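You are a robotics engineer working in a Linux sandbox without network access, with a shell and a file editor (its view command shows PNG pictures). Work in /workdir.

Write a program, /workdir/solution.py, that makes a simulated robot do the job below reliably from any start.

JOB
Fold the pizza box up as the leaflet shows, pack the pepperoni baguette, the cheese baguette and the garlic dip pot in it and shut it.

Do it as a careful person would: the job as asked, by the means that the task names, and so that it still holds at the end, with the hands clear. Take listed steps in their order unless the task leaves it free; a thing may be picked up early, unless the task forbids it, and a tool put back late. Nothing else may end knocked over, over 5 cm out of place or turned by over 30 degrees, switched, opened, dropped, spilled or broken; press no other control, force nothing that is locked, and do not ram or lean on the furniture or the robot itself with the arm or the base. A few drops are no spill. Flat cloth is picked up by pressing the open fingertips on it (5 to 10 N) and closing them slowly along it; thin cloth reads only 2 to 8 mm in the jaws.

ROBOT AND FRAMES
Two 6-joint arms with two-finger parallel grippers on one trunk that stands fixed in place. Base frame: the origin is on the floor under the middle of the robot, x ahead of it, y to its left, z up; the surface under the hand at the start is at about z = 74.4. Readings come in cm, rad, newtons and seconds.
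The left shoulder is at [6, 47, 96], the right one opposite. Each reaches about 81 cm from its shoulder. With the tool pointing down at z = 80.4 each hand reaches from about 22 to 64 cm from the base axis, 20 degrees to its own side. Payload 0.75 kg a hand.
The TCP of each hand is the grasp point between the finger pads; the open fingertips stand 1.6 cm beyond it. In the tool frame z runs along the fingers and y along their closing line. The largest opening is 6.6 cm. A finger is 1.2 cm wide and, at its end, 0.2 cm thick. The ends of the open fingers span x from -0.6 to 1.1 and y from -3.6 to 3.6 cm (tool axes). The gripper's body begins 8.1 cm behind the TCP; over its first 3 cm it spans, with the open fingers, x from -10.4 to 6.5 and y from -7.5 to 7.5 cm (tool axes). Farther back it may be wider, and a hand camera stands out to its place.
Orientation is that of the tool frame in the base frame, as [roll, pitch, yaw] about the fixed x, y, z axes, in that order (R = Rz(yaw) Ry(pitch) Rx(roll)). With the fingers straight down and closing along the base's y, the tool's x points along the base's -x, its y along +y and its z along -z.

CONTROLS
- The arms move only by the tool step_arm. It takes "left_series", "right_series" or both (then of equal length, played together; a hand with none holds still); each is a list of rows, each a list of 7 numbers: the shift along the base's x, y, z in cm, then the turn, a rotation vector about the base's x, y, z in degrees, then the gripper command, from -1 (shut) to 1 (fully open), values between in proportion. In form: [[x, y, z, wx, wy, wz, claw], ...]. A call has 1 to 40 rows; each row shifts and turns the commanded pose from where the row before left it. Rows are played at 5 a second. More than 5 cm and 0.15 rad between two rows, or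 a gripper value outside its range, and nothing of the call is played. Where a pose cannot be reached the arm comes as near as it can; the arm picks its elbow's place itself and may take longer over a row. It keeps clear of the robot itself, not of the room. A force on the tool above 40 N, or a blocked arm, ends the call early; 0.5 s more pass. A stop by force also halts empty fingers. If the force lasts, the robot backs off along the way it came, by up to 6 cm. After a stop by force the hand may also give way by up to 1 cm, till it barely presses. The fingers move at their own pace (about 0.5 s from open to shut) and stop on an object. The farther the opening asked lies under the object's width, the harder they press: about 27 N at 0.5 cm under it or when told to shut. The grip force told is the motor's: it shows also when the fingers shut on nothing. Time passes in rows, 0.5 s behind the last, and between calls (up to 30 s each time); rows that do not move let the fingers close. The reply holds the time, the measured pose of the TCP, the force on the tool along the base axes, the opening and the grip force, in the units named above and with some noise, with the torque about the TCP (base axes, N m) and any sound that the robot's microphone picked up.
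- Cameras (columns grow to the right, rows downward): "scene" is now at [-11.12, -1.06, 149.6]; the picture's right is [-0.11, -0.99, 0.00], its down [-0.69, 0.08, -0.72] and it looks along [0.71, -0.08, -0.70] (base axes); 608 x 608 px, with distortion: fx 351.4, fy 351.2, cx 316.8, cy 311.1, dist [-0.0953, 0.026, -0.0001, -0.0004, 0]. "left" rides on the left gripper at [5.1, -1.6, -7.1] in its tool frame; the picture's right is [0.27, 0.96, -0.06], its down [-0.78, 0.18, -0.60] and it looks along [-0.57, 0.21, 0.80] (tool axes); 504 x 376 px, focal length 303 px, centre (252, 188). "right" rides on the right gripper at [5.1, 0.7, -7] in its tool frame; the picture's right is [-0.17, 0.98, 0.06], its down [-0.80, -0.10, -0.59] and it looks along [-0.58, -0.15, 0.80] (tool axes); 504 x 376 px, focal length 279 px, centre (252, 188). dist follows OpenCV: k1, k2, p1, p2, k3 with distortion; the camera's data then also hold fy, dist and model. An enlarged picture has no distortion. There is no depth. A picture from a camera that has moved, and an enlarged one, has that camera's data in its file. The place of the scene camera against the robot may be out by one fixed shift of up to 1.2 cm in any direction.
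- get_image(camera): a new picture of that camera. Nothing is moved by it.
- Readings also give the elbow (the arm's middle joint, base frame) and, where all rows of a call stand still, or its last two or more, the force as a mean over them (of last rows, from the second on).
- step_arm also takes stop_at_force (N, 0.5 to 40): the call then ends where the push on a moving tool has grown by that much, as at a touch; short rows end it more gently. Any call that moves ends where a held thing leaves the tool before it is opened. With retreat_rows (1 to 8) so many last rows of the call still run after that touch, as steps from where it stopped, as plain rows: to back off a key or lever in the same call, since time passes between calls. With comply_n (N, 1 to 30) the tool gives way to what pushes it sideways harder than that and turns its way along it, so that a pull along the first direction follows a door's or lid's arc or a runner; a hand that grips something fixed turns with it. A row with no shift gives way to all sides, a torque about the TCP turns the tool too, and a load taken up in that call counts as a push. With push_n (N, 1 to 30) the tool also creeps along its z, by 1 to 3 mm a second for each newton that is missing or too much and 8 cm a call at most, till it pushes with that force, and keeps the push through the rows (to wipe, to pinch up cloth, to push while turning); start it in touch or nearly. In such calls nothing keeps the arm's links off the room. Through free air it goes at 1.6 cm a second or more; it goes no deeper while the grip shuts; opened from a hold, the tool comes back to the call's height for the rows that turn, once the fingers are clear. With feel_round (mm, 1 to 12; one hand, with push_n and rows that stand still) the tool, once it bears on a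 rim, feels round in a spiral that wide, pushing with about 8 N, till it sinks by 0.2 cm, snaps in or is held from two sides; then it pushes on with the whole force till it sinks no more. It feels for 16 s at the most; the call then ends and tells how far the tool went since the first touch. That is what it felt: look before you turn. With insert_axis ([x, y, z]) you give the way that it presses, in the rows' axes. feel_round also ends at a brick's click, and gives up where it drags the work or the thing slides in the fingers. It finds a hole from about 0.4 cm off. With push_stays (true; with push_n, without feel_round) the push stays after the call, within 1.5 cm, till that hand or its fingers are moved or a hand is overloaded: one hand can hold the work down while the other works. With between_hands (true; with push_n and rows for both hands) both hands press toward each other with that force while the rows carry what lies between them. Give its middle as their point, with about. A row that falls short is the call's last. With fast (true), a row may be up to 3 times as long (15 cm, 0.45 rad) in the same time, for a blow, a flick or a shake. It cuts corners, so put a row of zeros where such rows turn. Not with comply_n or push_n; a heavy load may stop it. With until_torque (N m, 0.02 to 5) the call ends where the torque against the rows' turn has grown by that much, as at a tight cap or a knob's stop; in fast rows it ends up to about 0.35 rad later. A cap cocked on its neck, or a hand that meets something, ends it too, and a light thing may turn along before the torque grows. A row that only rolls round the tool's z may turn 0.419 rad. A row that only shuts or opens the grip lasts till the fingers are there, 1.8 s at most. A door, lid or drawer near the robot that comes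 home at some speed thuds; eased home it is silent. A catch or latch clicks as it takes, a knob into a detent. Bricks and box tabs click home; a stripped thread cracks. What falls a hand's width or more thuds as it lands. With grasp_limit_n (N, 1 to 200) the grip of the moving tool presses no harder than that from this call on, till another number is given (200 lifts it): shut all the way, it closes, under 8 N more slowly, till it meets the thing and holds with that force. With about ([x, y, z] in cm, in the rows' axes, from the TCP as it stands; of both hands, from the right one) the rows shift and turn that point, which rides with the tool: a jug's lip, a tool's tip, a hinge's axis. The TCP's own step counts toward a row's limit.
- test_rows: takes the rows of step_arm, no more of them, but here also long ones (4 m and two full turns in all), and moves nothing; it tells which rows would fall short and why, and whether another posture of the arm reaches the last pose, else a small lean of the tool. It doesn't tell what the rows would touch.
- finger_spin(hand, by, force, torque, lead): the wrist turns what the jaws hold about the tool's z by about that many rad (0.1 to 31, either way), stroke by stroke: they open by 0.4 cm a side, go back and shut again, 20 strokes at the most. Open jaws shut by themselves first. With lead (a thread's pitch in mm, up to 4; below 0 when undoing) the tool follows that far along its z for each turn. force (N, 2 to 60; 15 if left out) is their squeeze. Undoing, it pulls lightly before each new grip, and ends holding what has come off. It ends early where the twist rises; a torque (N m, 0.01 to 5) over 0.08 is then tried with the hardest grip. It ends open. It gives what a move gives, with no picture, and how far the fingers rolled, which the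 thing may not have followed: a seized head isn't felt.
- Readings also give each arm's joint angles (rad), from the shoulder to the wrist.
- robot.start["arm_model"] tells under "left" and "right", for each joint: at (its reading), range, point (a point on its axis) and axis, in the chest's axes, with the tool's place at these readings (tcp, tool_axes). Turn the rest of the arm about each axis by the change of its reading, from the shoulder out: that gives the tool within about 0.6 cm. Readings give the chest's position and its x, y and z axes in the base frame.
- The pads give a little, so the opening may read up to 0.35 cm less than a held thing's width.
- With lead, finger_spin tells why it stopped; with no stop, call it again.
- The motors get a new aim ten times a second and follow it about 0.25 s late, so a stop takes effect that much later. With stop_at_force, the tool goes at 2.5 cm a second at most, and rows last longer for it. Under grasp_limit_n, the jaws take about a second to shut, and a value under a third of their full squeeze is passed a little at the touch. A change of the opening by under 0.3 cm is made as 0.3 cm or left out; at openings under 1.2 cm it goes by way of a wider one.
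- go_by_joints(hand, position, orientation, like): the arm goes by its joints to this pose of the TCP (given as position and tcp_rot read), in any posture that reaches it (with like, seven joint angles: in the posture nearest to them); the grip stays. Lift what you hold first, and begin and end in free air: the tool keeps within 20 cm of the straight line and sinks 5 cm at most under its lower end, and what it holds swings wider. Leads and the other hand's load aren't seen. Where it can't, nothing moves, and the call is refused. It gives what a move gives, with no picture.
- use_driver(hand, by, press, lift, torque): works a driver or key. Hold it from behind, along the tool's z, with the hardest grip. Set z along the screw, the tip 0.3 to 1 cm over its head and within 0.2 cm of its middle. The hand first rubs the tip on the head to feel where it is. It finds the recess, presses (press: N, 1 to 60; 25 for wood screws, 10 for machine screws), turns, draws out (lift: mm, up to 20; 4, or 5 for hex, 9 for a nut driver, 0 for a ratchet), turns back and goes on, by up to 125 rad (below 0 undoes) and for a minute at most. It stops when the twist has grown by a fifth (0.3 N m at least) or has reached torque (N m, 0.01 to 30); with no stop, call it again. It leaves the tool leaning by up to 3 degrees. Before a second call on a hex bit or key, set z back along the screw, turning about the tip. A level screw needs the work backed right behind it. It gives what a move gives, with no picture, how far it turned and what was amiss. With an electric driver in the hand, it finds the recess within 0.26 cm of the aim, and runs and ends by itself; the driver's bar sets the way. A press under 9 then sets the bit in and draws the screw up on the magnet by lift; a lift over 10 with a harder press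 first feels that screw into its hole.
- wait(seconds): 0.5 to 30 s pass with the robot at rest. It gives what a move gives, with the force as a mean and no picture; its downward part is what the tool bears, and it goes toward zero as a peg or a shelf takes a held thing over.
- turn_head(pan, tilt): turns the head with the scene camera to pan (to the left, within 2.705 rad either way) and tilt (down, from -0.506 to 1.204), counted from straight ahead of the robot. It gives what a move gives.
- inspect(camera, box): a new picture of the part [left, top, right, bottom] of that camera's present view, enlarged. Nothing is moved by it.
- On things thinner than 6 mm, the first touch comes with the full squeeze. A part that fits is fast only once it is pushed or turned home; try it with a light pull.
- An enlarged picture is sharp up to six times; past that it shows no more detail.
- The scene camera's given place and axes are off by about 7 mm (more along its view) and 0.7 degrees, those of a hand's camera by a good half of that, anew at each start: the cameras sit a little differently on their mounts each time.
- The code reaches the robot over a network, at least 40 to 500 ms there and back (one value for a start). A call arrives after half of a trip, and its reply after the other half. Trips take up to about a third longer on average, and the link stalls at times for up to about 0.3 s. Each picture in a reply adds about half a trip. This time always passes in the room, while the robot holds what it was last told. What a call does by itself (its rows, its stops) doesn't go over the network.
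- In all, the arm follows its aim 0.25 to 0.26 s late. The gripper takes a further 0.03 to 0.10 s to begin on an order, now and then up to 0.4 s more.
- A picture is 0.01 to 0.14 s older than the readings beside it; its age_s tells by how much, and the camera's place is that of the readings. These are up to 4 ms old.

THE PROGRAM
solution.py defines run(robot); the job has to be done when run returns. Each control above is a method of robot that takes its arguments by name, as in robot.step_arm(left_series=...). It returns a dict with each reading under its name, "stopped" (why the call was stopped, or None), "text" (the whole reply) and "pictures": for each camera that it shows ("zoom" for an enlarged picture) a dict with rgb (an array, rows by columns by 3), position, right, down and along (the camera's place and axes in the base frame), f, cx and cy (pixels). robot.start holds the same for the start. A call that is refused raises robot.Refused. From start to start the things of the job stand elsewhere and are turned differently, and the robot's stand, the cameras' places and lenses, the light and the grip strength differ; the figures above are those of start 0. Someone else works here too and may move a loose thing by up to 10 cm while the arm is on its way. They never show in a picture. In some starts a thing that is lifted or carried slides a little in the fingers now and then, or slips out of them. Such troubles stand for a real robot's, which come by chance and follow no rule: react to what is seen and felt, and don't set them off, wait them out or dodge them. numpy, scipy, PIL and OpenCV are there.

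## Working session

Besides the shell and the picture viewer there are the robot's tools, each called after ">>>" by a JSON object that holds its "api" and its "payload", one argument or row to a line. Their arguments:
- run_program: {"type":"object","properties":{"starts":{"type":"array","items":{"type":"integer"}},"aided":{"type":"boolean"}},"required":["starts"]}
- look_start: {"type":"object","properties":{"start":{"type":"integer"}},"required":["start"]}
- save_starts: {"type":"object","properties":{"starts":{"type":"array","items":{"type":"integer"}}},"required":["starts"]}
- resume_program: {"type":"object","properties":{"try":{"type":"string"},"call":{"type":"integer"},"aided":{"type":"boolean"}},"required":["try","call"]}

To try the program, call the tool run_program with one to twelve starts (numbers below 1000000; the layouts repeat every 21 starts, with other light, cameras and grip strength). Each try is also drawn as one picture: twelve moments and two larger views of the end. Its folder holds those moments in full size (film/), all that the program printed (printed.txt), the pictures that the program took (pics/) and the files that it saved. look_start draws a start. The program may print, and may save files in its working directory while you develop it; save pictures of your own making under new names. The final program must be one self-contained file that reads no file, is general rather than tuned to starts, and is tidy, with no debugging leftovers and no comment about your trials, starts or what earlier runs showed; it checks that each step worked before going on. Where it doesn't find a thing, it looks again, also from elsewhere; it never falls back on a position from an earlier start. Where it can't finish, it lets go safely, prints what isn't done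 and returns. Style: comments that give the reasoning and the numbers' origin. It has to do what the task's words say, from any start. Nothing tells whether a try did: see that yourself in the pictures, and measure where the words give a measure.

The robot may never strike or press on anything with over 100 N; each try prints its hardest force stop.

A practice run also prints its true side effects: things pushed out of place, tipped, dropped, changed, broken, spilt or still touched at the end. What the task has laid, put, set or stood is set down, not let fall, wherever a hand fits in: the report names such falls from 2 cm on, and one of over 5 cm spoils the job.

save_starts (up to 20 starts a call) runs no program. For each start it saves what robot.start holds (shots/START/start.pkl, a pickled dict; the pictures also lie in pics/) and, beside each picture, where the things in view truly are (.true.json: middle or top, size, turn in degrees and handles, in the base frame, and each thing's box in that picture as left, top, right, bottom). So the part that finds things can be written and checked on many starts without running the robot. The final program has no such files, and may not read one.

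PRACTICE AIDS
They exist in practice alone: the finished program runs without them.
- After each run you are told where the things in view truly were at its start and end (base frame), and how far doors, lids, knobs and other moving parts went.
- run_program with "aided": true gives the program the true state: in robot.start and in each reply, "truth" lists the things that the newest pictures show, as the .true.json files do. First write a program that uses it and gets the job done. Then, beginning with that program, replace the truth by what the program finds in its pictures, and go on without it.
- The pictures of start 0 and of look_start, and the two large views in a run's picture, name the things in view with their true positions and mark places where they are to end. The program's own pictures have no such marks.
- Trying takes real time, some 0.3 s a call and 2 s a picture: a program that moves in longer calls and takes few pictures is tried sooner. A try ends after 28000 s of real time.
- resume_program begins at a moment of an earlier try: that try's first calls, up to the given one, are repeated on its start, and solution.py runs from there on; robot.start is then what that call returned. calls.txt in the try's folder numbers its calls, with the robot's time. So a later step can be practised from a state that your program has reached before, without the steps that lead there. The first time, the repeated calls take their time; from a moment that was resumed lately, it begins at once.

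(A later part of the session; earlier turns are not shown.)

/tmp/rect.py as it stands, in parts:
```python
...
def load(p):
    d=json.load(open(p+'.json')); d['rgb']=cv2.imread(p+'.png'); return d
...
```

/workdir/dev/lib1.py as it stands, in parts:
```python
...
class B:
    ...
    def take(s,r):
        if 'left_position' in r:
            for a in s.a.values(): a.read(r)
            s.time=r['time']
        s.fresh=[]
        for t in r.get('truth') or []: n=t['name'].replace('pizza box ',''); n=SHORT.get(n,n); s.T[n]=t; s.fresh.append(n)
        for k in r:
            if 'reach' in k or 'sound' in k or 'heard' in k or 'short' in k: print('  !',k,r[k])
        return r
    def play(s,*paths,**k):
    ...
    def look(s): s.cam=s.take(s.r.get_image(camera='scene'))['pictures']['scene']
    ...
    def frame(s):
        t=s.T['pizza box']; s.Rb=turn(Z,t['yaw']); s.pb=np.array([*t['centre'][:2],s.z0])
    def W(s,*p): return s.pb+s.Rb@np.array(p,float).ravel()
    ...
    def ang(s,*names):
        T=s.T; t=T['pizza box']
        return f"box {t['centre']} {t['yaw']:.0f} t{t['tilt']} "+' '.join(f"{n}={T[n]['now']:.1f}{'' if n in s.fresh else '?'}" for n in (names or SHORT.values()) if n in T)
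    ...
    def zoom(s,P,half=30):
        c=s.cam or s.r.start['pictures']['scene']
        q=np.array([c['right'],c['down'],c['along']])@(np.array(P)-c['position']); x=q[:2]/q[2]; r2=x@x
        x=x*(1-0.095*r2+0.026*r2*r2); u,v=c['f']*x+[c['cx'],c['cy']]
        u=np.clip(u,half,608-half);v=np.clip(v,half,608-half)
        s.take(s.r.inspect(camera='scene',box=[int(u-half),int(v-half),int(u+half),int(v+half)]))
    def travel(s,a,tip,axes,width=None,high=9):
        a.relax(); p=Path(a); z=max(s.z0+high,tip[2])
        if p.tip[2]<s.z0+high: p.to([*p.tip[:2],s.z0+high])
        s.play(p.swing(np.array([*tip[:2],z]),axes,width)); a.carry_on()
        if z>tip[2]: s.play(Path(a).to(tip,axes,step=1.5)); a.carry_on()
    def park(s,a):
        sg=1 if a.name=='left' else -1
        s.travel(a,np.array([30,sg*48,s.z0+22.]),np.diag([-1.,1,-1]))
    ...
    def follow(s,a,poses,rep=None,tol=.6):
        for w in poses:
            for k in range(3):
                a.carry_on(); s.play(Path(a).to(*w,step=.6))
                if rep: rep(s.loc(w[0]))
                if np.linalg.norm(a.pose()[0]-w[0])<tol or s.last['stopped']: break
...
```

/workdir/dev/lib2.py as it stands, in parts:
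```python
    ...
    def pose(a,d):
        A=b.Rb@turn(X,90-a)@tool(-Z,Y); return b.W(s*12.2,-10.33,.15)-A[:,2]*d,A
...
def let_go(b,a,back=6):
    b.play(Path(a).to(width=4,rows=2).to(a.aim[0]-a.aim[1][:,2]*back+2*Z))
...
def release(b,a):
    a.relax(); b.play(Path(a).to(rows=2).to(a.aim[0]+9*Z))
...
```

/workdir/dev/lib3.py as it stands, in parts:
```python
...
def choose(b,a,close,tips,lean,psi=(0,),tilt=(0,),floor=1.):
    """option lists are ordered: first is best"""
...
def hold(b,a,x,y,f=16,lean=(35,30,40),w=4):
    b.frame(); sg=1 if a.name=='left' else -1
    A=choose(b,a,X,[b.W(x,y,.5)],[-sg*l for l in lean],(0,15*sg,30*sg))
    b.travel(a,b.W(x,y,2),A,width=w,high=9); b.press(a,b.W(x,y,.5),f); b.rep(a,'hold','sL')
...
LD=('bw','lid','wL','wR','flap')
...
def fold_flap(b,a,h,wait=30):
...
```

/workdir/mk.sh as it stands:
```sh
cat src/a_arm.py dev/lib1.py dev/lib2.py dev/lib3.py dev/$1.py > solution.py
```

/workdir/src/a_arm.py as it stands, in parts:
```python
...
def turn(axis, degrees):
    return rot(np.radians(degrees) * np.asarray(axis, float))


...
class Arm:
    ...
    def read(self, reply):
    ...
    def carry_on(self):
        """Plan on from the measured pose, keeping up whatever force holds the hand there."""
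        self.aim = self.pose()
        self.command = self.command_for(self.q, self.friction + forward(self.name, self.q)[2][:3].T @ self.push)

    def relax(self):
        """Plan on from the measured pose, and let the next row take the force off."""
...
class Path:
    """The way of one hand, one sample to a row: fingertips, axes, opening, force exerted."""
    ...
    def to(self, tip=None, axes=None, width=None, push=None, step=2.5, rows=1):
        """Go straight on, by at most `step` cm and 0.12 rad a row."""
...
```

>>> {"api": "resume_program", "payload": {
  "try": "043_start0",
  "call": 224,
  "aided": true
}}

```text
start 0: the program ran to its end; ended at 856 s after 85 calls; force stops 2, the hardest at 40 N; side effects: none; picture: runs/044_start0/film.png
truly, at the start (base frame, cm): pizza box middle [41.9, -10.1, 74.5], turned -8.0 degrees; pepperoni baguette middle [44.8, -55.5, 75.6], turned -104.0 degrees; pizza box inside top [41.9, -10.0, 74.7], turned -8.0 degrees; cheese baguette middle [33.3, -50.2, 75.6], turned -112.0 degrees; garlic dip pot middle [41.2, 39.2, 75.5], turned -126.0 degrees; pizza box left back ear middle [31.2, 4.5, 74.5], turned to 0.0 degrees (shut 90.0, open 0.0); pizza box left side middle [29.4, -8.4, 74.5], turned to 0.0 degrees (shut 90.0, open 0.0); pizza box back wall middle [43.6, 2.8, 74.5], turned to -0.0 degrees (shut 90.0, open 0.0); pizza box left lid wing middle [33.9, 17.1, 74.5], turned to 0.0 degrees (shut 90.0, open 0.0); pizza box inner wall middle [39.3, -28.5, 74.5], turned to 0.0 degrees (shut 90.0, open 0.0); pizza box wall top middle [39.7, -25.8, 74.5], turned to 0.0 degrees (shut 90.0, open 0.0); baking tray middle [40.0, -52.2, 74.9], turned 73.0 degrees; pizza box front wall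 middle [40.1, -23.1, 74.5], turned to -0.0 degrees (shut 90.0, open 0.0); pizza box lid middle [45.3, 15.2, 74.5], turned to 0.0 degrees (shut 90.0, open 0.0); pizza box left front ear middle [27.6, -21.6, 74.5], turned to -0.0 degrees (shut 90.0, open 0.0); pizza box right back ear middle [56.0, 1.1, 74.5], turned to 0.0 degrees (shut 90.0, open 0.0)
truly, at the end (base frame, cm): pizza box middle [40.2, -17.6, 74.5], turned -7.0 degrees; pepperoni baguette middle [44.8, -55.5, 75.6], turned -104.0 degrees; pizza box inside top [40.2, -17.5, 74.7], turned -7.0 degrees; cheese baguette middle [33.3, -50.2, 75.6], turned -112.0 degrees; garlic dip pot middle [41.2, 39.2, 75.5], turned -126.0 degrees; baking tray middle [40.0, -52.2, 74.9], turned 73.0 degrees; pizza box wall top middle [39.0, -27.9, 79.4], turned to 82.6 degrees (shut 90.0, open 0.0); pizza box front wall middle [38.9, -28.2, 77.0], turned to 89.4 degrees (shut 90.0, open 0.0); pizza box inner wall middle [39.0, -27.5, 77.1], turned to 96.5 degrees (shut 90.0, open 0.0); pizza box left side middle [30.1, -16.4, 77.0], turned to 89.2 degrees (shut 90.0, open 0.0); pizza box lid flap middle [44.4, 17.2, 78.0], turned to 103.6 degrees (shut 90.0, open 0.0); pizza box right side middle [50.3, -18.8, 77.0], turned to 89.5 degrees (shut 90.0, open 0.0); pizza box left lid wing middle [33.0, 9.2, 77.2], turned to 69.4 degrees (shut 90.0, open 0.0)
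truly, parts that move: pizza box left back ear turns from 90 (shut) to 0 (open) degrees: 0 at the start, 0 to 92.5 on the way, 92.5 at the end; pizza box left side turns from 90 (shut) to 0 (open) degrees: 0 at the start, 0 to 90.2 on the way, 89.2 at the end; pizza box back wall turns from 90 (shut) to 0 (open) degrees: -0 at the start, -0 to 14.7 on the way, 1.8 at the end; pizza box left lid wing turns from 90 (shut) to 0 (open) degrees: 0 at the start, 0 to 124.8 on the way, 69.4 at the end; pizza box inner wall turns from 90 (shut) to 0 (open) degrees: 0 at the start, 0 to 109.5 on the way, 96.5 at the end; pizza box wall top turns from 90 (shut) to 0 (open) degrees: 0 at the start, 0 to 97.4 on the way, 82.6 at the end; pizza box front wall turns from 90 (shut) to 0 (open) degrees: -0 at the start, -0 to 90.5 on the way, 89.4 at the end; pizza box lid turns from 90 (shut) to 0 (open) degrees: 0 at the start, -2.4 to 22.9 on the way, 2.1 at the end
 [40.3, -17.6, 74.5] -6 t0 bw=2.0 lid=2.1 wL=69.5
  chose left (0, 0, -50, 1, np.float64(0.0))
under [-15.   2.   5.] [ 0.03  0.05 -0.05] [40.2, -17.6, 74.5] -7 t0 bw=2.0 lid=2.2 wR=1.3
  chose right (45, 0, 0, -1, np.float64(0.0))
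hold [ 2.76 24.61  0.73] e [-0.05 -0.11 -0.25] F [ 1.  2. 23.] w 0.0 box [40.3, -17.6, 74.9] -6 t2 sL=89.2
held [-7.  2.  1.] [ 0.18  0.57 -0.44] [40.3, -17.6, 74.9] -6 t2 bw=1.8 lid=0.0 wR=9.4
STOP stopped in row 8 (left hand): the force on the tool passed its limit at 40 N (the readings are from after the stop); the commanded pose is now the mea
lifted [-17.   4.   2.] [0. 0. 0.] [40.4, -17.5, 74.9] -6 t2 bw=1.8 lid=0.7 wR=7.5
off [12. -2. -8.] [-0.36  0.15 -0.59] [40.2, -17.6, 74.9] -7 t2 bw=1.7 lid=0.0 wR=0.7
  chose left (-35, 0, 0, -1, np.float64(0.0))
pushed [20. -6. -8.] [-1.45 -1.06 -0.47] [40.2, -17.6, 74.9] -7 t2 bw=1.7 lid=0.0 wR=-0.0
110 [19. -7. -8.] [-0.47  0.05 -0.71] [40.2, -17.6, 74.9] -7 t2 bw=1.7 lid=0.0 wR=-0.0
130 [-11.   4.   3.] [ 0.2   0.38 -0.01] [40.2, -17.6, 74.9] -7 t2 bw=1.7 lid=0.0 wR=-0.0
150 [-2.  0.  4.] [ 0.03  0.66 -0.58] [40.2, -17.6, 74.9] -7 t2 bw=1.7 lid=0.0 wR=-0.0
168 [3. 0. 5.] [0.42 0.46 0.13] [40.2, -17.6, 74.9] -7 t2 bw=1.7 lid=0.0 wR=0.0
off [10. -2. -7.] [ 0.34 -0.16  0.17] [40.2, -17.6, 74.5] -7 t0 bw=1.7 lid=2.0 wR=0.0
  chose left (0, 0, -50, 1, np.float64(0.0))
under [-8.  3.  6.] [ 0.06 -0.04 -0.02] [40.2, -17.6, 74.5] -7 t0 bw=1.7 lid=2.0 wL=69.4 wR=0.0 flap=0.1
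  chose right (45, 0, 0, -1, np.float64(0.0))
hold [ 0.27 25.03  0.74] e [-0.02 -0.02 -0.07] F [ 0.  2. 24.] w 3.01 box [40.2, -17.6, 74.9] -7 t2 sL=89.2
held [-4.  2.  2.] [ 0.1  -0.02 -0.29] [40.2, -17.6, 74.9] -7 t2 bw=1.8 lid=0.0 wL=69.4 wR=0.0 flap=14.8
pushed [-12.   9.   1.] [-0.12 -0.65  0.36] [40.2, -17.6, 74.9] -7 t2 bw=1.8 lid=0.0 wL=69.4 wR=0.0 flap=102.9
110 [-2.  4.  7.] [-0.19 -0.75  0.14] [40.2, -17.6, 74.9] -7 t2 bw=1.8 lid=0.0 wL=69.4 wR=0.0 flap=122.0
130 [-8.  6.  8.] [-0.42  0.27 -0.44] [40.2, -17.6, 74.9] -7 t2 bw=1.8 lid=0.0 wL=69.4 wR=0.0 flap=133.0
150 [-11.   6.   8.] [-0.39  0.35 -0.56] [40.2, -17.6, 74.9] -7 t2 bw=1.8 lid=0.0 wL=69.4 wR=0.0 flap=158.8
170 [-17.   8.  16.] [-0.11  0.56 -0.06] [40.2, -17.6, 74.9] -7 t2 bw=1.8 lid=0.0 wL=69.4 wR=0.0 flap=172.0
off [ 1. -0. -8.] [1.1  0.08 0.72] [40.2, -17.6, 74.5] -7 t0 bw=1.8 lid=2.1 wL=69.4 wR=0.0 flap=103.6
box [40.2, -17.6, 74.5] -7 t0 sL=89.2 sR=89.5 beL=92.5? beR=93.3? fw=89.4 top=82.6 in=96.5 bw=1.8? lid=2.1? wL=69.4 wR=0.0? flap=103.6
```

```bash
cd /workdir && head -24 runs/044_start0/printed.txt | cut -c1-220; grep -n -E "get_image|inspect" runs/044_start0/calls.txt | tail -9; ls runs/044_start0/film; cp $(ls runs/044_start0/pics/*zoom*.png | tail -1) /tmp/m.png
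```

```text
  chose right (0, 0, 35, 1, np.float64(0.0))
box [40.4, -16.5, 74.7] -2 t0 bw=2.3 lid=-2.4 wL=1.3? flap=0.0
  chose left (-40, 0, 0, -1, np.float64(0.0))
hold [ 0.03 17.46  0.5 ] e [ 0.01  0.01 -0.03] F [ 1. -0. 25.] w 4.02 box [40.4, -16.5, 74.7] -1 t1 sL=89.2
up [-0.13 -4.17 16.59] e [-0.07  0.07 -0.3 ] F [-15. -14.  -2.] w 0.91 box [40.4, -13.9, 82.9] -1 t38 bw=14.7 lid=22.9 wL=1.3 wR=1.3 flap=0.0?
down [ -0.06 -10.24   2.85] e [0.   0.03 0.05] F [2. 0. 5.] w 0.85 box [40.4, -16.4, 74.8] -1 t1 bw=3.4 lid=5.7 wL=1.3 wR=1.3 flap=0.0?
box [40.4, -16.4, 74.5] -1 t0 bw=3.3 lid=5.7 wL=1.3 wR=1.3 flap=0.0?
  chose left (0, 0, -50, 1, np.float64(0.0))
under [-4.  5.  6.] [ 0.04  0.15 -0.05] [40.4, -16.4, 74.5] -1 t0 bw=3.3 lid=5.7 wL=1.3
  chose right (45, 0, 0, -1, np.float64(0.0))
hold [-2.89 24.53  0.71] e [-0.04 -0.11 -0.22] F [ 2.  1. 24.] w 0.0 box [40.6, -16.3, 75.2] -1 t3 sL=89.2
held [-3.  5.  1.] [-0.11  0.23 -0.43] [40.6, -16.3, 75.2] -1 t3 bw=2.4 lid=0.9 wL=12.4
lifted [-13.   8. -18.] [-0.49  0.3  -0.42] [40.6, -16.4, 75.2] -1 t3 bw=2.4 lid=0.8 wL=37.8
off [ 6. -5. -8.] [1.19 0.35 0.66] [40.6, -16.4, 75.2] -1 t3 bw=2.4 lid=0.8 wL=15.4
  chose left (-35, 0, 0, -1, np.float64(0.0))
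pushed [-10.  -1.  -5.] [-0.24 -0.32  0.04] [40.0, -17.2, 75.0] -6 t2 bw=2.1 lid=0.1 wL=59.6
110 [-7. -2. -6.] [1.11 0.34 0.2 ] [40.0, -17.2, 75.0] -6 t2 bw=2.1 lid=0.1 wL=97.0
130 [-0.  3. 22.] [0.84 0.37 0.5 ] [40.0, -17.2, 75.0] -6 t2 bw=2.1 lid=0.1 wL=105.2
150 [-10.  13.  33.] [1.09 0.27 0.76] [40.0, -17.2, 75.0] -6 t2 bw=2.1 lid=0.1 wL=123.4
STOP stopped in row 3 (left hand): the force on the tool passed its limit at 40 N (the readings are from after the stop); the commanded pose is now the mea
168 [0. 2. 6.] [0. 0. 0.] [40.1, -17.3, 74.9] -6 t2 bw=2.1 lid=0.1 wL=124.8
off [-0.  0. -8.] [ 0.32 -0.11  0.37] [40.3, -17.6, 74.5] -6 t0 bw=2.0 lid=2.1 wL=69.5
  chose left (0, 0, -50, 1, np.float64(0.0))
under [-15.   2.   5.] [ 0.03  0.05 -0.05] [40.2, -17.6, 74.5] -7 t0 bw=2.0 lid=2.2 wR=1.3
224:224 618.9 s get_image
225:225 619.6 s get_image
231:231 632.5 s get_image
241:241 657.7 s get_image
265:265 723.8 s get_image
288:288 779.9 s get_image
307:307 854.1 s get_image
308:308 854.7 s inspect
309:309 855.4 s get_image
00_583s.png
01_617s.png
02_619s.png
03_633s.png
04_658s.png
05_693s.png
06_724s.png
07_763s.png
08_780s.png
09_854s.png
10_855s.png
11_856s.png
```

View /tmp/m.png

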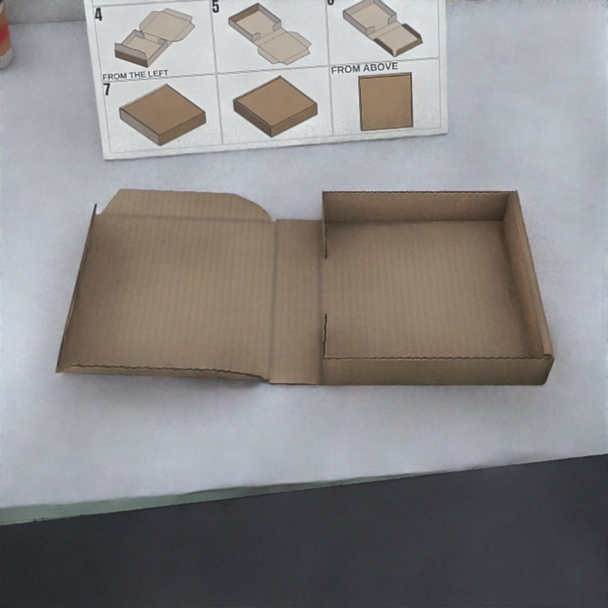

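```bash
cd /workdir && sed -n 265,278p runs/044_start0/calls.txt | tr '\n' ';'; python3 - <<'E'
import pickle,numpy as np
np.set_printoptions(precision=3,suppress=True,linewidth=200)
L=pickle.load(open('/workdir/runs/044_start0/jl.pkl','rb'))
for i,l in enumerate(L):
    if l[4] or (i+1<len(L) and L[i+1][4]): print(i,l[0],l[1],l[2],l[3],l[5][l[0]+'_joint angles'],l[5][l[0]+'_position'])
E
```

```text
265 723.8 s get_image;266 728.6 s step_arm;267 730.5 s step_arm;268 732.9 s step_arm;269 734.1 s step_arm;270 735.7 s step_arm;271 737.7 s step_arm;272 739.6 s step_arm;273 741.0 s step_arm;274 742.2 s step_arm;275 744.7 s step_arm;276 746.6 s step_arm;277 751.2 s step_arm;278 752.8 s step_arm;32 left [-0.585  0.507  2.117 -1.278  0.497 -1.035] [-0.579  0.473  2.115 -1.274  0.514 -1.059] [-1.861 11.335  1.283  0.229 -0.547  0.264] [0.579, 0.473, 0.0, 2.114, 1.272, 0.515, 1.058] [35.56, 16.46, 78.18]
33 left [-0.589  0.543  2.107 -1.306  0.497 -0.999] [-0.576  0.479  2.112 -1.296  0.517 -1.039] [-0.533  2.151  0.872  0.087  0.047  0.153] [0.576, 0.478, 0.0, 2.114, 1.3, 0.517, 1.035] [35.73, 16.37, 78.12]
44 right [ 0.766  1.116  1.073  0.827  0.605 -1.412] [ 0.796  1.051  1.056  0.879  0.606 -1.437] [-2.14  12.66   6.595 -0.262 -0.1   -0.135] [0.796, 1.051, 0.0, 1.056, 0.876, 0.606, -1.435] [45.35, 5.73, 75.82]
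45 left [-0.363  1.012  1.02  -1.012  1.094  0.226] [-0.319  1.107  0.92  -0.983  1.105  0.203] [-0.112 -0.033 -1.873  0.126  0.291  0.033] [0.319, 1.107, 0.0, 0.922, 0.984, 1.107, -0.204] [58.41, 14.03, 78.06]
```

```bash
cd /workdir
cat >> dev/lib3.py <<'E'
def fold_wing(b,a,h,s,wait=4):
    n='wR' if s>0 else 'wL'; b.look(); b.frame(); ex,ey=b.Rb.T[:2]; o=s*ex
    def rep(t): print(t,(b.Rb.T@a.force).round(0),b.Rb.T@(a.pose()[0]-a.aim[0]),b.ang('lid',n)[4:])
    A=choose(b,a,Y,[b.W(s*13,33,1.5),b.W(s*7,33,1.5)],[0],[0],[-50,-45,-40]); sg=np.sign(A[:,1]@ey)
    def at(x,z,y=32.5): return b.W(s*(9.7+x),y,z)-sg*A[:,1]*2.5,A,5
    b.travel(a,*at(3.8,1.5,36.5),high=11); b.follow(a,[at(3.8,.65)],tol=.2); a.carry_on(); b.play(Path(a).to(*at(3.75,1),push=4*Z,rows=2)); rep('under')
    hold(b,h,s*2,26.5,lean=(45,),w=3); b.play(Path(h).to(push=h.push+3*o)); rep('held')
    for d in (35,50,65,80,95,110,130,150,170):
        t=np.radians(d); r=np.interp(d,[90,130],[3.4,3.1]); k=np.interp(d,[90,125],[1,0])
        a.carry_on(); b.play(Path(a).to(*at(r*np.cos(t)+.15*np.sin(t)+.4*k+.4*(d<160),r*np.sin(t)+.3-1.2*k),push=6*(Z*np.cos(t)-o*np.sin(t)),rows=3)); rep(d)
    b.take(b.r.wait(seconds=wait)); a.relax(); p=Path(a)
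    for t in np.radians([150,125,100]): p.to(*at(r*np.cos(t)+.5,r*np.sin(t)+.3),step=.8)
    b.play(p.to(*at(1.5,3.5)).to(p.tip+5*Z)); release(b,h); rep('off')
E
cat > dev/e32.py <<'E'
def run(robot):
    b=B(robot,0,74.38); b.look(); b.frame(); L,R=b.L,b.R
    for s in (1,-1): fold_wing(b,L,R,s)
    fold_flap(b,L,R)
    b.park(R); b.park(L); b.look(); print(b.ang()); b.zoom(b.W(0,12,0),120); b.look()
E
sh mk.sh e32
```

```text
(no output)
```

>>> {"api": "resume_program", "payload": {
  "try": "044_start0",
  "call": 241,
  "aided": true
}}

```text
start 0: the program crashed; ended at 707 s after 23 calls; force stops 0; side effects: none; picture: runs/045_start0/film.png
truly, at the start (base frame, cm): pizza box middle [41.9, -10.1, 74.5], turned -8.0 degrees; pepperoni baguette middle [44.8, -55.5, 75.6], turned -104.0 degrees; pizza box inside top [41.9, -10.0, 74.7], turned -8.0 degrees; cheese baguette middle [33.3, -50.2, 75.6], turned -112.0 degrees; garlic dip pot middle [41.2, 39.2, 75.5], turned -126.0 degrees; pizza box left back ear middle [31.2, 4.5, 74.5], turned to 0.0 degrees (shut 90.0, open 0.0); pizza box left side middle [29.4, -8.4, 74.5], turned to 0.0 degrees (shut 90.0, open 0.0); pizza box back wall middle [43.6, 2.8, 74.5], turned to -0.0 degrees (shut 90.0, open 0.0); pizza box left lid wing middle [33.9, 17.1, 74.5], turned to 0.0 degrees (shut 90.0, open 0.0); pizza box inner wall middle [39.3, -28.5, 74.5], turned to 0.0 degrees (shut 90.0, open 0.0); pizza box wall top middle [39.7, -25.8, 74.5], turned to 0.0 degrees (shut 90.0, open 0.0); baking tray middle [40.0, -52.2, 74.9], turned 73.0 degrees; pizza box front wall middle [40.1, -23.1, 74.5], turned to -0.0 degrees (shut 90.0, open 0.0); pizza box lid middle [45.3, 15.2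, 74.5], turned to 0.0 degrees (shut 90.0, open 0.0); pizza box left front ear middle [27.6, -21.6, 74.5], turned to -0.0 degrees (shut 90.0, open 0.0); pizza box right back ear middle [56.0, 1.1, 74.5], turned to 0.0 degrees (shut 90.0, open 0.0)
truly, at the end (base frame, cm): pizza box middle [40.1, -16.6, 74.5], turned -2.0 degrees; pepperoni baguette middle [44.8, -55.5, 75.6], turned -104.0 degrees; pizza box inside top [40.1, -16.4, 74.7], turned -2.0 degrees; cheese baguette middle [33.3, -50.2, 75.6], turned -112.0 degrees; garlic dip pot middle [41.2, 39.2, 75.5], turned -126.0 degrees; pizza box lid middle [40.9, 9.0, 75.7], turned to 3.1 degrees (shut 90.0, open 0.0); pizza box right lid wing middle [52.5, 8.9, 75.8], turned to 4.4 degrees (shut 90.0, open 0.0); pizza box lid flap middle [41.3, 21.0, 76.8], turned to 0.6 degrees (shut 90.0, open 0.0); pizza box back wall middle [40.5, -3.5, 74.6], turned to 2.2 degrees (shut 90.0, open 0.0); pizza box left lid wing middle [29.3, 9.7, 75.7], turned to 1.4 degrees (shut 90.0, open 0.0); pizza box right back ear middle [47.9, -6.7, 77.0], turned to 93.4 degrees (shut 90.0, open 0.0); pizza box left back ear middle [32.9, -6.2, 77.0], turned to 92.5 degrees (shut 90.0, open 0.0); leaflet middle [73.1, -4.7, 87.7], turned -91.0 degrees; pizza box right side middle [50.2, -16.9, 77.0], turned to 89.6 degrees (shut 90.0, open 0.0); pizza box left side middle [29.9, -16.3, 77.0], turned to 89.2 degrees (shut 90.0, open 0.0); lid middle [85.5, 32.7, 85.2], turned -92.0 degrees
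truly, parts that move: pizza box left back ear turns from 90 (shut) to 0 (open) degrees: 0 at the start, 0 to 92.5 on the way, 92.5 at the end; pizza box left side turns from 90 (shut) to 0 (open) degrees: 0 at the start, 0 to 89.2 on the way, 89.2 at the end; pizza box back wall turns from 90 (shut) to 0 (open) degrees: -0 at the start, -0 to 14.7 on the way, 2.2 at the end; pizza box left lid wing turns from 90 (shut) to 0 (open) degrees: 0 at the start, 0 to 1.4 on the way, 1.4 at the end; pizza box inner wall turns from 90 (shut) to 0 (open) degrees: 0 at the start, 0 to 98.5 on the way, 96.5 at the end; pizza box wall top turns from 90 (shut) to 0 (open) degrees: 0 at the start, 0 to 82.5 on the way, 82.5 at the end; pizza box front wall turns from 90 (shut) to 0 (open) degrees: -0 at the start, -0 to 89.7 on the way, 89.4 at the end; pizza box lid turns from 90 (shut) to 0 (open) degrees: 0 at the start, -2.4 to 22.9 on the way, 3.1 at the end
. -4. -9.] [ 0.54 -0.31  1.05] [40.4, -16.4, 74.5] -1 t0 lid=5.7 wR=1.3
  chose right (45, 0, 0, -1, np.float64(0.0))
hold [ 2.08 26.58  0.69] e [ 0.03 -0.03 -0.  ] F [-0. -1. 28.] w 3.01 box [40.1, -16.5, 75.2] -2 t3 sL=89.2
held [ 8. -2. -8.] [ 0.47 -0.25  0.95] [40.1, -16.5, 75.2] -2 t3 lid=0.8 wR=4.6
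35 [-0.  0.  5.] [-0.72 -0.49 -0.03] [40.1, -16.5, 75.2] -2 t3 lid=0.8 wR=4.6
50 [ 18.  -5. -10.] [-0.37 -0.33 -0.4 ] [40.1, -16.5, 75.2] -2 t3 lid=0.8 wR=4.4
65 [17. -5. -9.] [-0.39 -0.   -0.34] [40.1, -16.5, 75.2] -2 t3 lid=0.8 wR=4.4
80 [17. -4. -9.] [-0.37 -0.06 -0.48] [40.1, -16.5, 75.2] -2 t3 lid=0.8 wR=4.4
95 [15. -4. -9.] [-0.17  0.13 -0.33] [40.1, -16.5, 75.2] -2 t3 lid=0.8 wR=4.4
110 [15. -5. -9.] [-0.08  0.22 -0.3 ] [40.1, -16.5, 75.2] -2 t3 lid=0.8 wR=4.4
130 [15. -4. -9.] [ 0.08  0.38 -0.27] [40.1, -16.5, 75.2] -2 t3 lid=0.8 wR=4.4
150 [10. -3. -4.] [ 0.23  0.28 -0.05] [40.1, -16.5, 75.2] -2 t3 lid=0.8 wR=4.4
170 [3. 1. 4.] [0.38 0.39 0.08] [40.1, -16.5, 75.2] -2 t3 lid=0.8 wR=4.4
Traceback (most recent call last):
  File "solution.py", line 603, in run
    for s in (1,-1): fold_wing(b,L,R,s)
                     ~~~~~~~~~^^^^^^^^^
  File "solution.py", line 600, in fold_wing
    b.play(p.to(*at(1.5,3.5)).to(p.tip+5*Z)); release(b,h); rep('off')
                                                            ~~~^^^^^^^
  File "solution.py", line 590, in rep
    def rep(t): print(t,(b.Rb.T@a.force).round(0),b.Rb.T@(a.pose()[0]-a.aim[0]),b.ang('lid',n)[4:])
                                                                                ~~~~~^^^^^^^^^
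  File "solution.py", line 227, in ang
    return f"box {t['centre']} {t['yaw']:.0f} t{t['tilt']} "+' '.join(f"{n}={T[n]['now']:.1f}{'' if n in s.fresh else '?'}" for n in (names or SHORT.values()) if n in T)
                                                             ~~~~~~~~^^^^^^^^^^^^^^^^^^^^^^^^^^^^^^^^^^^^^^^^^^^^^^^^^^^^^^^^^^^^^^^^^^^^^^^^^^^^^^^^^^^^^^^^^^^^^^^^^^^^
  File "solution.py", line 227, in <genexpr>
    return f"box {t['centre']} {t['yaw']:.0f} t{t['tilt']} "+' '.join(f"{n}={T[n]['now']:.1f}{'' if n in s.fresh else '?'}" for n in (names or SHORT.values()) if n in T)
                                                                             ~~~~^^^^^^^
KeyError: 'now'
```

```bash
cd /workdir && sed -i "s/for t in r.get('truth') or \[\]: n=t\['name'\].replace('pizza box ','');/for t in r.get('truth') or []: n='cuplid' if t['name']=='lid' else t['name'].replace('pizza box ','');/" dev/lib1.py && python3 - <<'E'
s=open('/workdir/dev/lib3.py').read()
s=s.replace("b.travel(a,*at(3.8,1.5,36.5),high=11); b.follow(a,[at(3.8,.65)],tol=.2); a.carry_on(); b.play(Path(a).to(*at(3.75,1),push=4*Z,rows=2)); rep('under')","b.travel(a,*at(3.4,1.5,36.5),high=11); b.follow(a,[at(3.4,.65,32.3)],tol=.2); a.carry_on(); b.play(Path(a).to(*at(3.4,1.2,32.3),rows=2)); rep('under'); b.zoom(b.W(s*12,32,0),40)")
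s=s.replace("b.play(Path(h).to(push=h.push+3*o)); rep('held')\n    for d in (35","b.play(Path(h).to(push=h.push+3*o)); rep('held'); b.zoom(b.W(s*12,32,0),40)\n    for d in (35")
open('/workdir/dev/lib3.py','w').write(s)
E
sh mk.sh e32
```

```text
(no output)
```

>>> {"api": "resume_program", "payload": {
  "try": "044_start0",
  "call": 241,
  "aided": true
}}

```text
start 0: the program ran to its end; ended at 824 s after 71 calls; force stops 0; side effects: none; picture: runs/046_start0/film.png
truly, at the start (base frame, cm): pizza box middle [41.9, -10.1, 74.5], turned -8.0 degrees; pepperoni baguette middle [44.8, -55.5, 75.6], turned -104.0 degrees; pizza box inside top [41.9, -10.0, 74.7], turned -8.0 degrees; cheese baguette middle [33.3, -50.2, 75.6], turned -112.0 degrees; garlic dip pot middle [41.2, 39.2, 75.5], turned -126.0 degrees; pizza box left back ear middle [31.2, 4.5, 74.5], turned to 0.0 degrees (shut 90.0, open 0.0); pizza box left side middle [29.4, -8.4, 74.5], turned to 0.0 degrees (shut 90.0, open 0.0); pizza box back wall middle [43.6, 2.8, 74.5], turned to -0.0 degrees (shut 90.0, open 0.0); pizza box left lid wing middle [33.9, 17.1, 74.5], turned to 0.0 degrees (shut 90.0, open 0.0); pizza box inner wall middle [39.3, -28.5, 74.5], turned to 0.0 degrees (shut 90.0, open 0.0); pizza box wall top middle [39.7, -25.8, 74.5], turned to 0.0 degrees (shut 90.0, open 0.0); baking tray middle [40.0, -52.2, 74.9], turned 73.0 degrees; pizza box front wall middle [40.1, -23.1, 74.5], turned to -0.0 degrees (shut 90.0, open 0.0); pizza box lid middle [45.3, 15.2, 74.5], turned to 0.0 degrees (shut 90.0, open 0.0); pizza box left front ear middle [27.6, -21.6, 74.5], turned to -0.0 degrees (shut 90.0, open 0.0); pizza box right back ear middle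 [56.0, 1.1, 74.5], turned to 0.0 degrees (shut 90.0, open 0.0)
truly, at the end (base frame, cm): pizza box middle [41.2, -16.8, 74.5], turned -2.0 degrees; pepperoni baguette middle [44.8, -55.5, 75.6], turned -104.0 degrees; pizza box inside top [41.2, -16.7, 74.7], turned -2.0 degrees; cheese baguette middle [33.3, -50.2, 75.6], turned -112.0 degrees; garlic dip pot middle [41.2, 39.2, 75.5], turned -126.0 degrees; baking tray middle [40.0, -52.2, 74.9], turned 73.0 degrees; pizza box wall top middle [40.9, -27.2, 79.4], turned to 82.6 degrees (shut 90.0, open 0.0); pizza box front wall middle [40.9, -27.5, 77.0], turned to 89.4 degrees (shut 90.0, open 0.0); pizza box inner wall middle [40.9, -26.8, 77.1], turned to 96.5 degrees (shut 90.0, open 0.0); pizza box lid flap middle [42.2, 18.3, 78.0], turned to 103.6 degrees (shut 90.0, open 0.0); pizza box left side middle [31.0, -16.5, 77.0], turned to 89.2 degrees (shut 90.0, open 0.0); pizza box right side middle [51.4, -17.1, 77.0], turned to 89.6 degrees (shut 90.0, open 0.0); pizza box left lid wing middle [32.6, 9.2, 77.3], turned to 100.9 degrees (shut 90.0, open 0.0)
truly, parts that move: pizza box left back ear turns from 90 (shut) to 0 (open) degrees: 0 at the start, 0 to 92.5 on the way, 92.5 at the end; pizza box left side turns from 90 (shut) to 0 (open) degrees: 0 at the start, 0 to 89.2 on the way, 89.2 at the end; pizza box back wall turns from 90 (shut) to 0 (open) degrees: -0 at the start, -0 to 3.3 on the way, 1.9 at the end; pizza box left lid wing turns from 90 (shut) to 0 (open) degrees: 0 at the start, 0 to 172 on the way, 100.9 at the end; pizza box inner wall turns from 90 (shut) to 0 (open) degrees: 0 at the start, 0 to 96.5 on the way, 96.5 at the end; pizza box wall top turns from 90 (shut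) to 0 (open) degrees: 0 at the start, 0 to 82.6 on the way, 82.6 at the end; pizza box front wall turns from 90 (shut) to 0 (open) degrees: -0 at the start, -0 to 89.4 on the way, 89.4 at the end; pizza box lid turns from 90 (shut) to 0 (open) degrees: 0 at the start, 0 to 5.7 on the way, 2.2 at the end
.1, -16.4, 75.1] -2 t3 lid=0.7 wR=172.0
off [-0. -1. -8.] [-0.3  -0.39 -0.27] [40.0, -16.5, 74.5] -3 t0 lid=2.8 wR=101.4
  chose left (0, 0, -50, 1, np.float64(0.0))
under [  3.  -1. -11.] [ 0.02 -0.01  0.02] [40.0, -16.6, 74.5] -3 t0 lid=3.8 wL=1.3
  chose right (45, 0, 0, -1, np.float64(0.0))
hold [-1.6  26.41  0.68] e [-0.25 -0.3  -0.94] F [ 1.  3. 21.] w 3.02 box [40.9, -16.5, 75.0] -1 t2 sL=89.2
held [  1.   2. -10.] [-0.33  0.21 -0.23] [41.0, -16.5, 75.0] -1 t2 lid=0.2 wL=30.3
35 [-7.  6.  4.] [0.1  0.09 0.04] [41.0, -16.6, 75.0] -1 t2 lid=0.2 wL=30.9
50 [-12.   7. -20.] [-0.11  0.02 -0.38] [41.1, -16.7, 75.0] -1 t2 lid=0.2 wL=36.8
65 [ -9.   5. -16.] [0.84 0.05 0.28] [41.2, -16.8, 75.0] -1 t2 lid=0.2 wL=74.3
80 [-14.   6.   2.] [0.16 0.05 0.1 ] [41.2, -16.8, 75.0] -1 t2 lid=0.2 wL=78.3
95 [-16.   7.   6.] [-0.01  0.09  0.02] [41.2, -16.8, 75.0] -1 t2 lid=0.2 wL=93.8
110 [-17.   7.   6.] [-0.37  0.08 -0.27] [41.2, -16.8, 75.0] -1 t2 lid=0.2 wL=107.2
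130 [-14.   7.   6.] [-0.41 -0.19 -0.14] [41.2, -16.8, 75.0] -1 t2 lid=0.2 wL=127.0
150 [-13.   5.   8.] [-0.35 -0.21 -0.08] [41.2, -16.8, 75.0] -1 t2 lid=0.2 wL=149.8
170 [-11.   3.  12.] [-0.5  -0.23 -0.04] [41.2, -16.8, 75.0] -1 t2 lid=0.2 wL=172.0
off [ 3. -1. -8.] [0.84 0.48 0.32] [41.2, -16.8, 74.5] -1 t0 lid=2.3 wL=101.0
  chose left (0, 0, -50, 1, np.float64(0.0))
under [-8.  2.  7.] [ 0.06 -0.04 -0.15] [41.2, -16.8, 74.5] -1 t0 bw=2.2 lid=2.3 wL=101.0 wR=101.4 flap=0.5
  chose right (45, 0, 0, -1, np.float64(0.0))
hold [-0.02 25.2   0.72] e [ 0.01 -0.03  0.01] F [-0.  2. 27.] w 3.04 box [41.2, -16.8, 74.9] -1 t2 sL=89.2
held [-6.  2.  2.] [ 0.06  0.03 -0.38] [41.2, -16.8, 74.9] -1 t2 bw=1.9 lid=0.2 wL=100.9 wR=101.4 flap=13.6
pushed [-7.  9.  3.] [-0.13 -0.42  0.41] [41.2, -16.8, 74.9] -1 t2 bw=1.9 lid=0.2 wL=100.9 wR=101.4 flap=98.1
110 [-5.  7.  8.] [-0.25 -0.55  0.08] [41.2, -16.8, 74.9] -1 t2 bw=1.9 lid=0.2 wL=100.9 wR=101.4 flap=120.0
130 [-8.  6.  8.] [-0.36  0.14 -0.39] [41.2, -16.8, 74.9] -1 t2 bw=1.9 lid=0.2 wL=100.9 wR=101.4 flap=134.8
150 [-8.  6.  9.] [-0.33  0.18 -0.51] [41.2, -16.8, 74.9] -1 t2 bw=1.9 lid=0.2 wL=100.9 wR=101.4 flap=159.2
170 [-8.  4. 13.] [ 0.05  0.32 -0.05] [41.2, -16.8, 74.9] -1 t2 bw=1.9 lid=0.2 wL=100.9 wR=101.4 flap=172.0
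off [ 1. -2. -9.] [0.96 0.02 0.65] [41.2, -16.8, 74.5] -2 t0 bw=1.9 lid=2.2 wL=100.9 wR=101.4 flap=103.6
box [41.2, -16.8, 74.5] -2 t0 sL=89.2 sR=89.6 beL=92.5? beR=93.4? fw=89.4 top=82.6 in=96.5 bw=1.9? lid=2.2? wL=100.9 wR=101.4? flap=103.6
```

```bash
cd /workdir; tail -1 runs/046_start0/calls.txt
cat >> dev/lib3.py <<'E'
def lidpt(bw,lid,r,out=0):
    p=np.array([10.65,.15]); t=0
    for a,l in ((bw,4.79),(lid,r)): t+=np.radians(a); p=p+l*np.array([np.cos(t),np.sin(t)])
    return p+out*np.array([np.sin(t),-np.cos(t)])
def shut(b,a,h):
    b.look(); b.frame(); ex,ey=b.Rb.T[:2]
    def rep(t): print(t,(b.Rb.T@a.force).round(0),b.Rb.T@(a.pose()[0]-a.aim[0]),b.ang(*LD,'beL')[4:])
    A=choose(b,h,X,[b.W(-10.2,2,3.2)],[30]); b.travel(h,b.W(-10.2,2,7),A,width=3); b.follow(h,[(b.W(-10.2,2,3.2),A)]); b.play(Path(h).to(width=0,rows=4).to(push=-4*Z))
    A0=choose(b,a,Y,[b.W(0,35,1.5),b.W(0,-5,6)],[0],[0],[-50]); sg=np.sign(A0[:,1]@ey)
    def at(y,z,tilt,w=6): A=turn(ex,50-tilt)@A0; return b.W(-2,y,z)-sg*A[:,1]*w/2,A,w
    b.travel(a,*at(39,1.5,50,6.6),high=11); b.follow(a,[at(34.8,.65,50,6.6)],tol=.2); rep('under')
    for s in ((15,8,19,55,6.6),(30,12,18.5,55,6.6),(50,15,18,55,6.6),(70,18,15,50,3),(85,25,15,45,0),(90,40,15,35,0)):
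        a.carry_on(); b.play(Path(a).to(*at(*lidpt(*s[:3],.3),*s[3:]),step=1.5)); rep(s[:2])
    h.relax(); let_go(b,h); b.park(h); b.look()
    for l in (55,68,76,82,87,90,93):
        a.carry_on(); b.play(Path(a).to(*at(*lidpt(90,l,15,.3),35,0),step=1)); rep(l)
    b.take(b.r.wait(seconds=30)); a.relax(); b.play(Path(a).to(a.aim[0]+10*Z,step=.5)); rep('off')
E
cat > dev/e33.py <<'E'
def run(robot):
    b=B(robot,0,74.38); b.look(); b.frame(); L,R=b.L,b.R
    shut(b,L,R)
    b.park(L); b.look(); print(b.ang()); b.zoom(b.W(0,0,3),90); b.look()
E
sh mk.sh e33
```

```text
312 823.9 s get_image
```

>>> {"api": "resume_program", "payload": {
  "try": "046_start0",
  "call": 312,
  "aided": true
}}

```text
start 0: the program ran to its end; ended at 924 s after 31 calls; force stops 1, the hardest at 40 N; side effects: none; picture: runs/047_start0/film.png
truly, at the start (base frame, cm): pizza box middle [41.9, -10.1, 74.5], turned -8.0 degrees; pepperoni baguette middle [44.8, -55.5, 75.6], turned -104.0 degrees; pizza box inside top [41.9, -10.0, 74.7], turned -8.0 degrees; cheese baguette middle [33.3, -50.2, 75.6], turned -112.0 degrees; garlic dip pot middle [41.2, 39.2, 75.5], turned -126.0 degrees; pizza box left back ear middle [31.2, 4.5, 74.5], turned to 0.0 degrees (shut 90.0, open 0.0); pizza box left side middle [29.4, -8.4, 74.5], turned to 0.0 degrees (shut 90.0, open 0.0); pizza box back wall middle [43.6, 2.8, 74.5], turned to -0.0 degrees (shut 90.0, open 0.0); pizza box left lid wing middle [33.9, 17.1, 74.5], turned to 0.0 degrees (shut 90.0, open 0.0); pizza box inner wall middle [39.3, -28.5, 74.5], turned to 0.0 degrees (shut 90.0, open 0.0); pizza box wall top middle [39.7, -25.8, 74.5], turned to 0.0 degrees (shut 90.0, open 0.0); baking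 tray middle [40.0, -52.2, 74.9], turned 73.0 degrees; pizza box front wall middle [40.1, -23.1, 74.5], turned to -0.0 degrees (shut 90.0, open 0.0); pizza box lid middle [45.3, 15.2, 74.5], turned to 0.0 degrees (shut 90.0, open 0.0); pizza box left front ear middle [27.6, -21.6, 74.5], turned to -0.0 degrees (shut 90.0, open 0.0); pizza box right back ear middle [56.0, 1.1, 74.5], turned to 0.0 degrees (shut 90.0, open 0.0)
truly, at the end (base frame, cm): pizza box middle [40.7, -19.0, 74.5], turned 0.0 degrees; pepperoni baguette middle [44.8, -55.5, 75.6], turned -104.0 degrees; pizza box inside top [40.7, -18.8, 74.7], turned 0.0 degrees; cheese baguette middle [33.3, -50.2, 75.6], turned -112.0 degrees; garlic dip pot middle [41.2, 39.2, 75.5], turned -126.0 degrees; baking tray middle [40.0, -52.2, 74.9], turned 73.0 degrees; pizza box wall top middle [40.8, -29.3, 79.4], turned to 82.6 degrees (shut 90.0, open 0.0); pizza box front wall middle [40.8, -29.6, 77.0], turned to 89.5 degrees (shut 90.0, open 0.0); pizza box inner wall middle [40.8, -28.9, 77.1], turned to 96.5 degrees (shut 90.0, open 0.0); pizza box left side middle [30.6, -19.0, 77.0], turned to 90.8 degrees (shut 90.0, open 0.0); pizza box lid flap middle [40.7, -12.7, 96.9], turned to 103.3 degrees (shut 90.0, open 0.0); pizza box left lid wing middle [31.3, -10.1, 87.9], turned to 100.7 degrees (shut 90.0, open 0.0); pizza box right side middle [50.8, -18.9, 77.0], turned to 90.9 degrees (shut 90.0, open 0.0); pizza box lid middle [40.7, -8.2, 88.1], turned to 53.2 degrees (shut 90.0, open 0.0); pizza box right lid wing middle [50.0, -10.0, 87.9], turned to 101.2 degrees (shut 90.0, open 0.0); pizza box left back ear middle [33.2, -8.6, 76.9], turned to 88.7 degrees (shut 90.0, open 0.0)
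truly, parts that move: pizza box left back ear turns from 90 (shut) to 0 (open) degrees: 0 at the start, 0 to 93.7 on the way, 88.7 at the end; pizza box left side turns from 90 (shut) to 0 (open) degrees: 0 at the start, 0 to 90.8 on the way, 90.8 at the end; pizza box back wall turns from 90 (shut) to 0 (open) degrees: -0 at the start, -0 to 90.7 on the way, 73.5 at the end; pizza box left lid wing turns from 90 (shut) to 0 (open) degrees: 0 at the start, 0 to 172 on the way, 100.7 at the end; pizza box inner wall turns from 90 (shut) to 0 (open) degrees: 0 at the start, 0 to 96.5 on the way, 96.5 at the end; pizza box wall top turns from 90 (shut) to 0 (open) degrees: 0 at the start, 0 to 82.6 on the way, 82.6 at the end; pizza box front wall turns from 90 (shut) to 0 (open) degrees: -0 at the start, -0 to 89.5 on the way, 89.5 at the end; pizza box lid turns from 90 (shut) to 0 (open) degrees: 0 at the start, 0 to 84.9 on the way, 53.2 at the end
 -0.12] [41.0, -16.9, 74.5] -2 t0 bw=43.0 lid=22.6 wL=100.9 wR=101.3 flap=103.6 beL=92.5
(70, 18) [-10.  12.   7.] [0.34 0.04 0.82] [41.0, -16.9, 74.5] -2 t0 bw=65.5 lid=22.3 wL=100.9 wR=101.3 flap=140.6 beL=92.5
(85, 25) [-11.  15.  18.] [ 0.41 -0.22  2.76] [41.0, -16.9, 74.5] -2 t0 bw=90.7 lid=11.2 wL=100.9 wR=101.3 flap=138.3 beL=93.5
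STOP stopped in row 5 (left hand): the force on the tool passed its limit at 40 N (the readings are from after the stop); the commanded pose is now the mea
(90, 40) [-11.  14.   2.] [0. 0. 0.] [41.1, -16.9, 74.5] -2 t0 bw=90.6 lid=22.6 wL=108.1 wR=101.3 flap=124.2 beL=93.6
55 [-8. 13.  1.] [-1.59  2.35 -0.96] [40.8, -17.5, 74.5] -2 t0 bw=90.1 lid=48.8 wL=100.8 wR=101.2 flap=103.8 beL=93.7
68 [-4.  8.  4.] [-2.03  3.11  0.12] [40.8, -17.9, 74.5] -2 t0 bw=90.6 lid=56.9 wL=100.8 wR=101.2 flap=103.7 beL=93.7
76 [-0.  2.  4.] [-2.4   3.43 -0.1 ] [40.7, -18.2, 74.5] -1 t0 bw=90.6 lid=67.5 wL=100.8 wR=101.2 flap=103.6 beL=93.7
  ! left hand out of reach, approached as far as the arm can row 3 (row 3: joint 2 at its end (1 is at the shoulder); short by 0.4 cm and 0.0 rad)
STOP left hand out of reach, approached as far as the arm can
82 [ 6. -7.  2.] [0. 0. 0.] [40.7, -18.4, 74.5] -1 t0 bw=90.6 lid=74.6 wL=100.8 wR=101.2 flap=103.5 beL=93.7
  ! left hand out of reach, approached as far as the arm can row 5 (row 5: joint 2 at its end (1 is at the shoulder); short by 0.4 cm and 0.0 rad)
STOP left hand out of reach, approached as far as the arm can
87 [-11.  19.   4.] [0. 0. 0.] [40.7, -18.4, 74.5] -1 t0 bw=90.6 lid=81.3 wL=100.8 wR=101.2 flap=103.4 beL=93.7
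  ! left hand out of reach, approached as far as the arm can row 1 (row 1: joint 2 at its end (1 is at the shoulder); short by 0.3 cm and 0.0 rad)
STOP left hand out of reach, approached as far as the arm can
90 [ 6. -8.  3.] [0. 0. 0.] [40.7, -18.4, 74.5] -1 t0 bw=90.6 lid=81.9 wL=100.8 wR=101.2 flap=103.4 beL=93.7
  ! left hand out of reach, approached as far as the arm can row 2 (row 2: joint 2 at its end (1 is at the shoulder); short by 0.4 cm and 0.0 rad)
STOP left hand out of reach, approached as far as the arm can
93 [  8. -11.   1.] [0. 0. 0.] [40.7, -18.4, 74.5] -1 t0 bw=90.6 lid=84.8 wL=100.8 wR=101.2 flap=103.4 beL=93.7
off [ 4. -4. -6.] [-0.27  0.68 -0.31] [40.7, -19.0, 74.5] 0 t0 bw=73.5 lid=58.4 wL=100.7 wR=101.2 flap=103.3 beL=88.8
box [40.7, -19.0, 74.5] 0 t0 sL=90.8 sR=90.9 beL=88.7 beR=89.3? fw=89.5 top=82.6 in=96.5 bw=73.5? lid=53.2 wL=100.7 wR=101.2 flap=103.3
```

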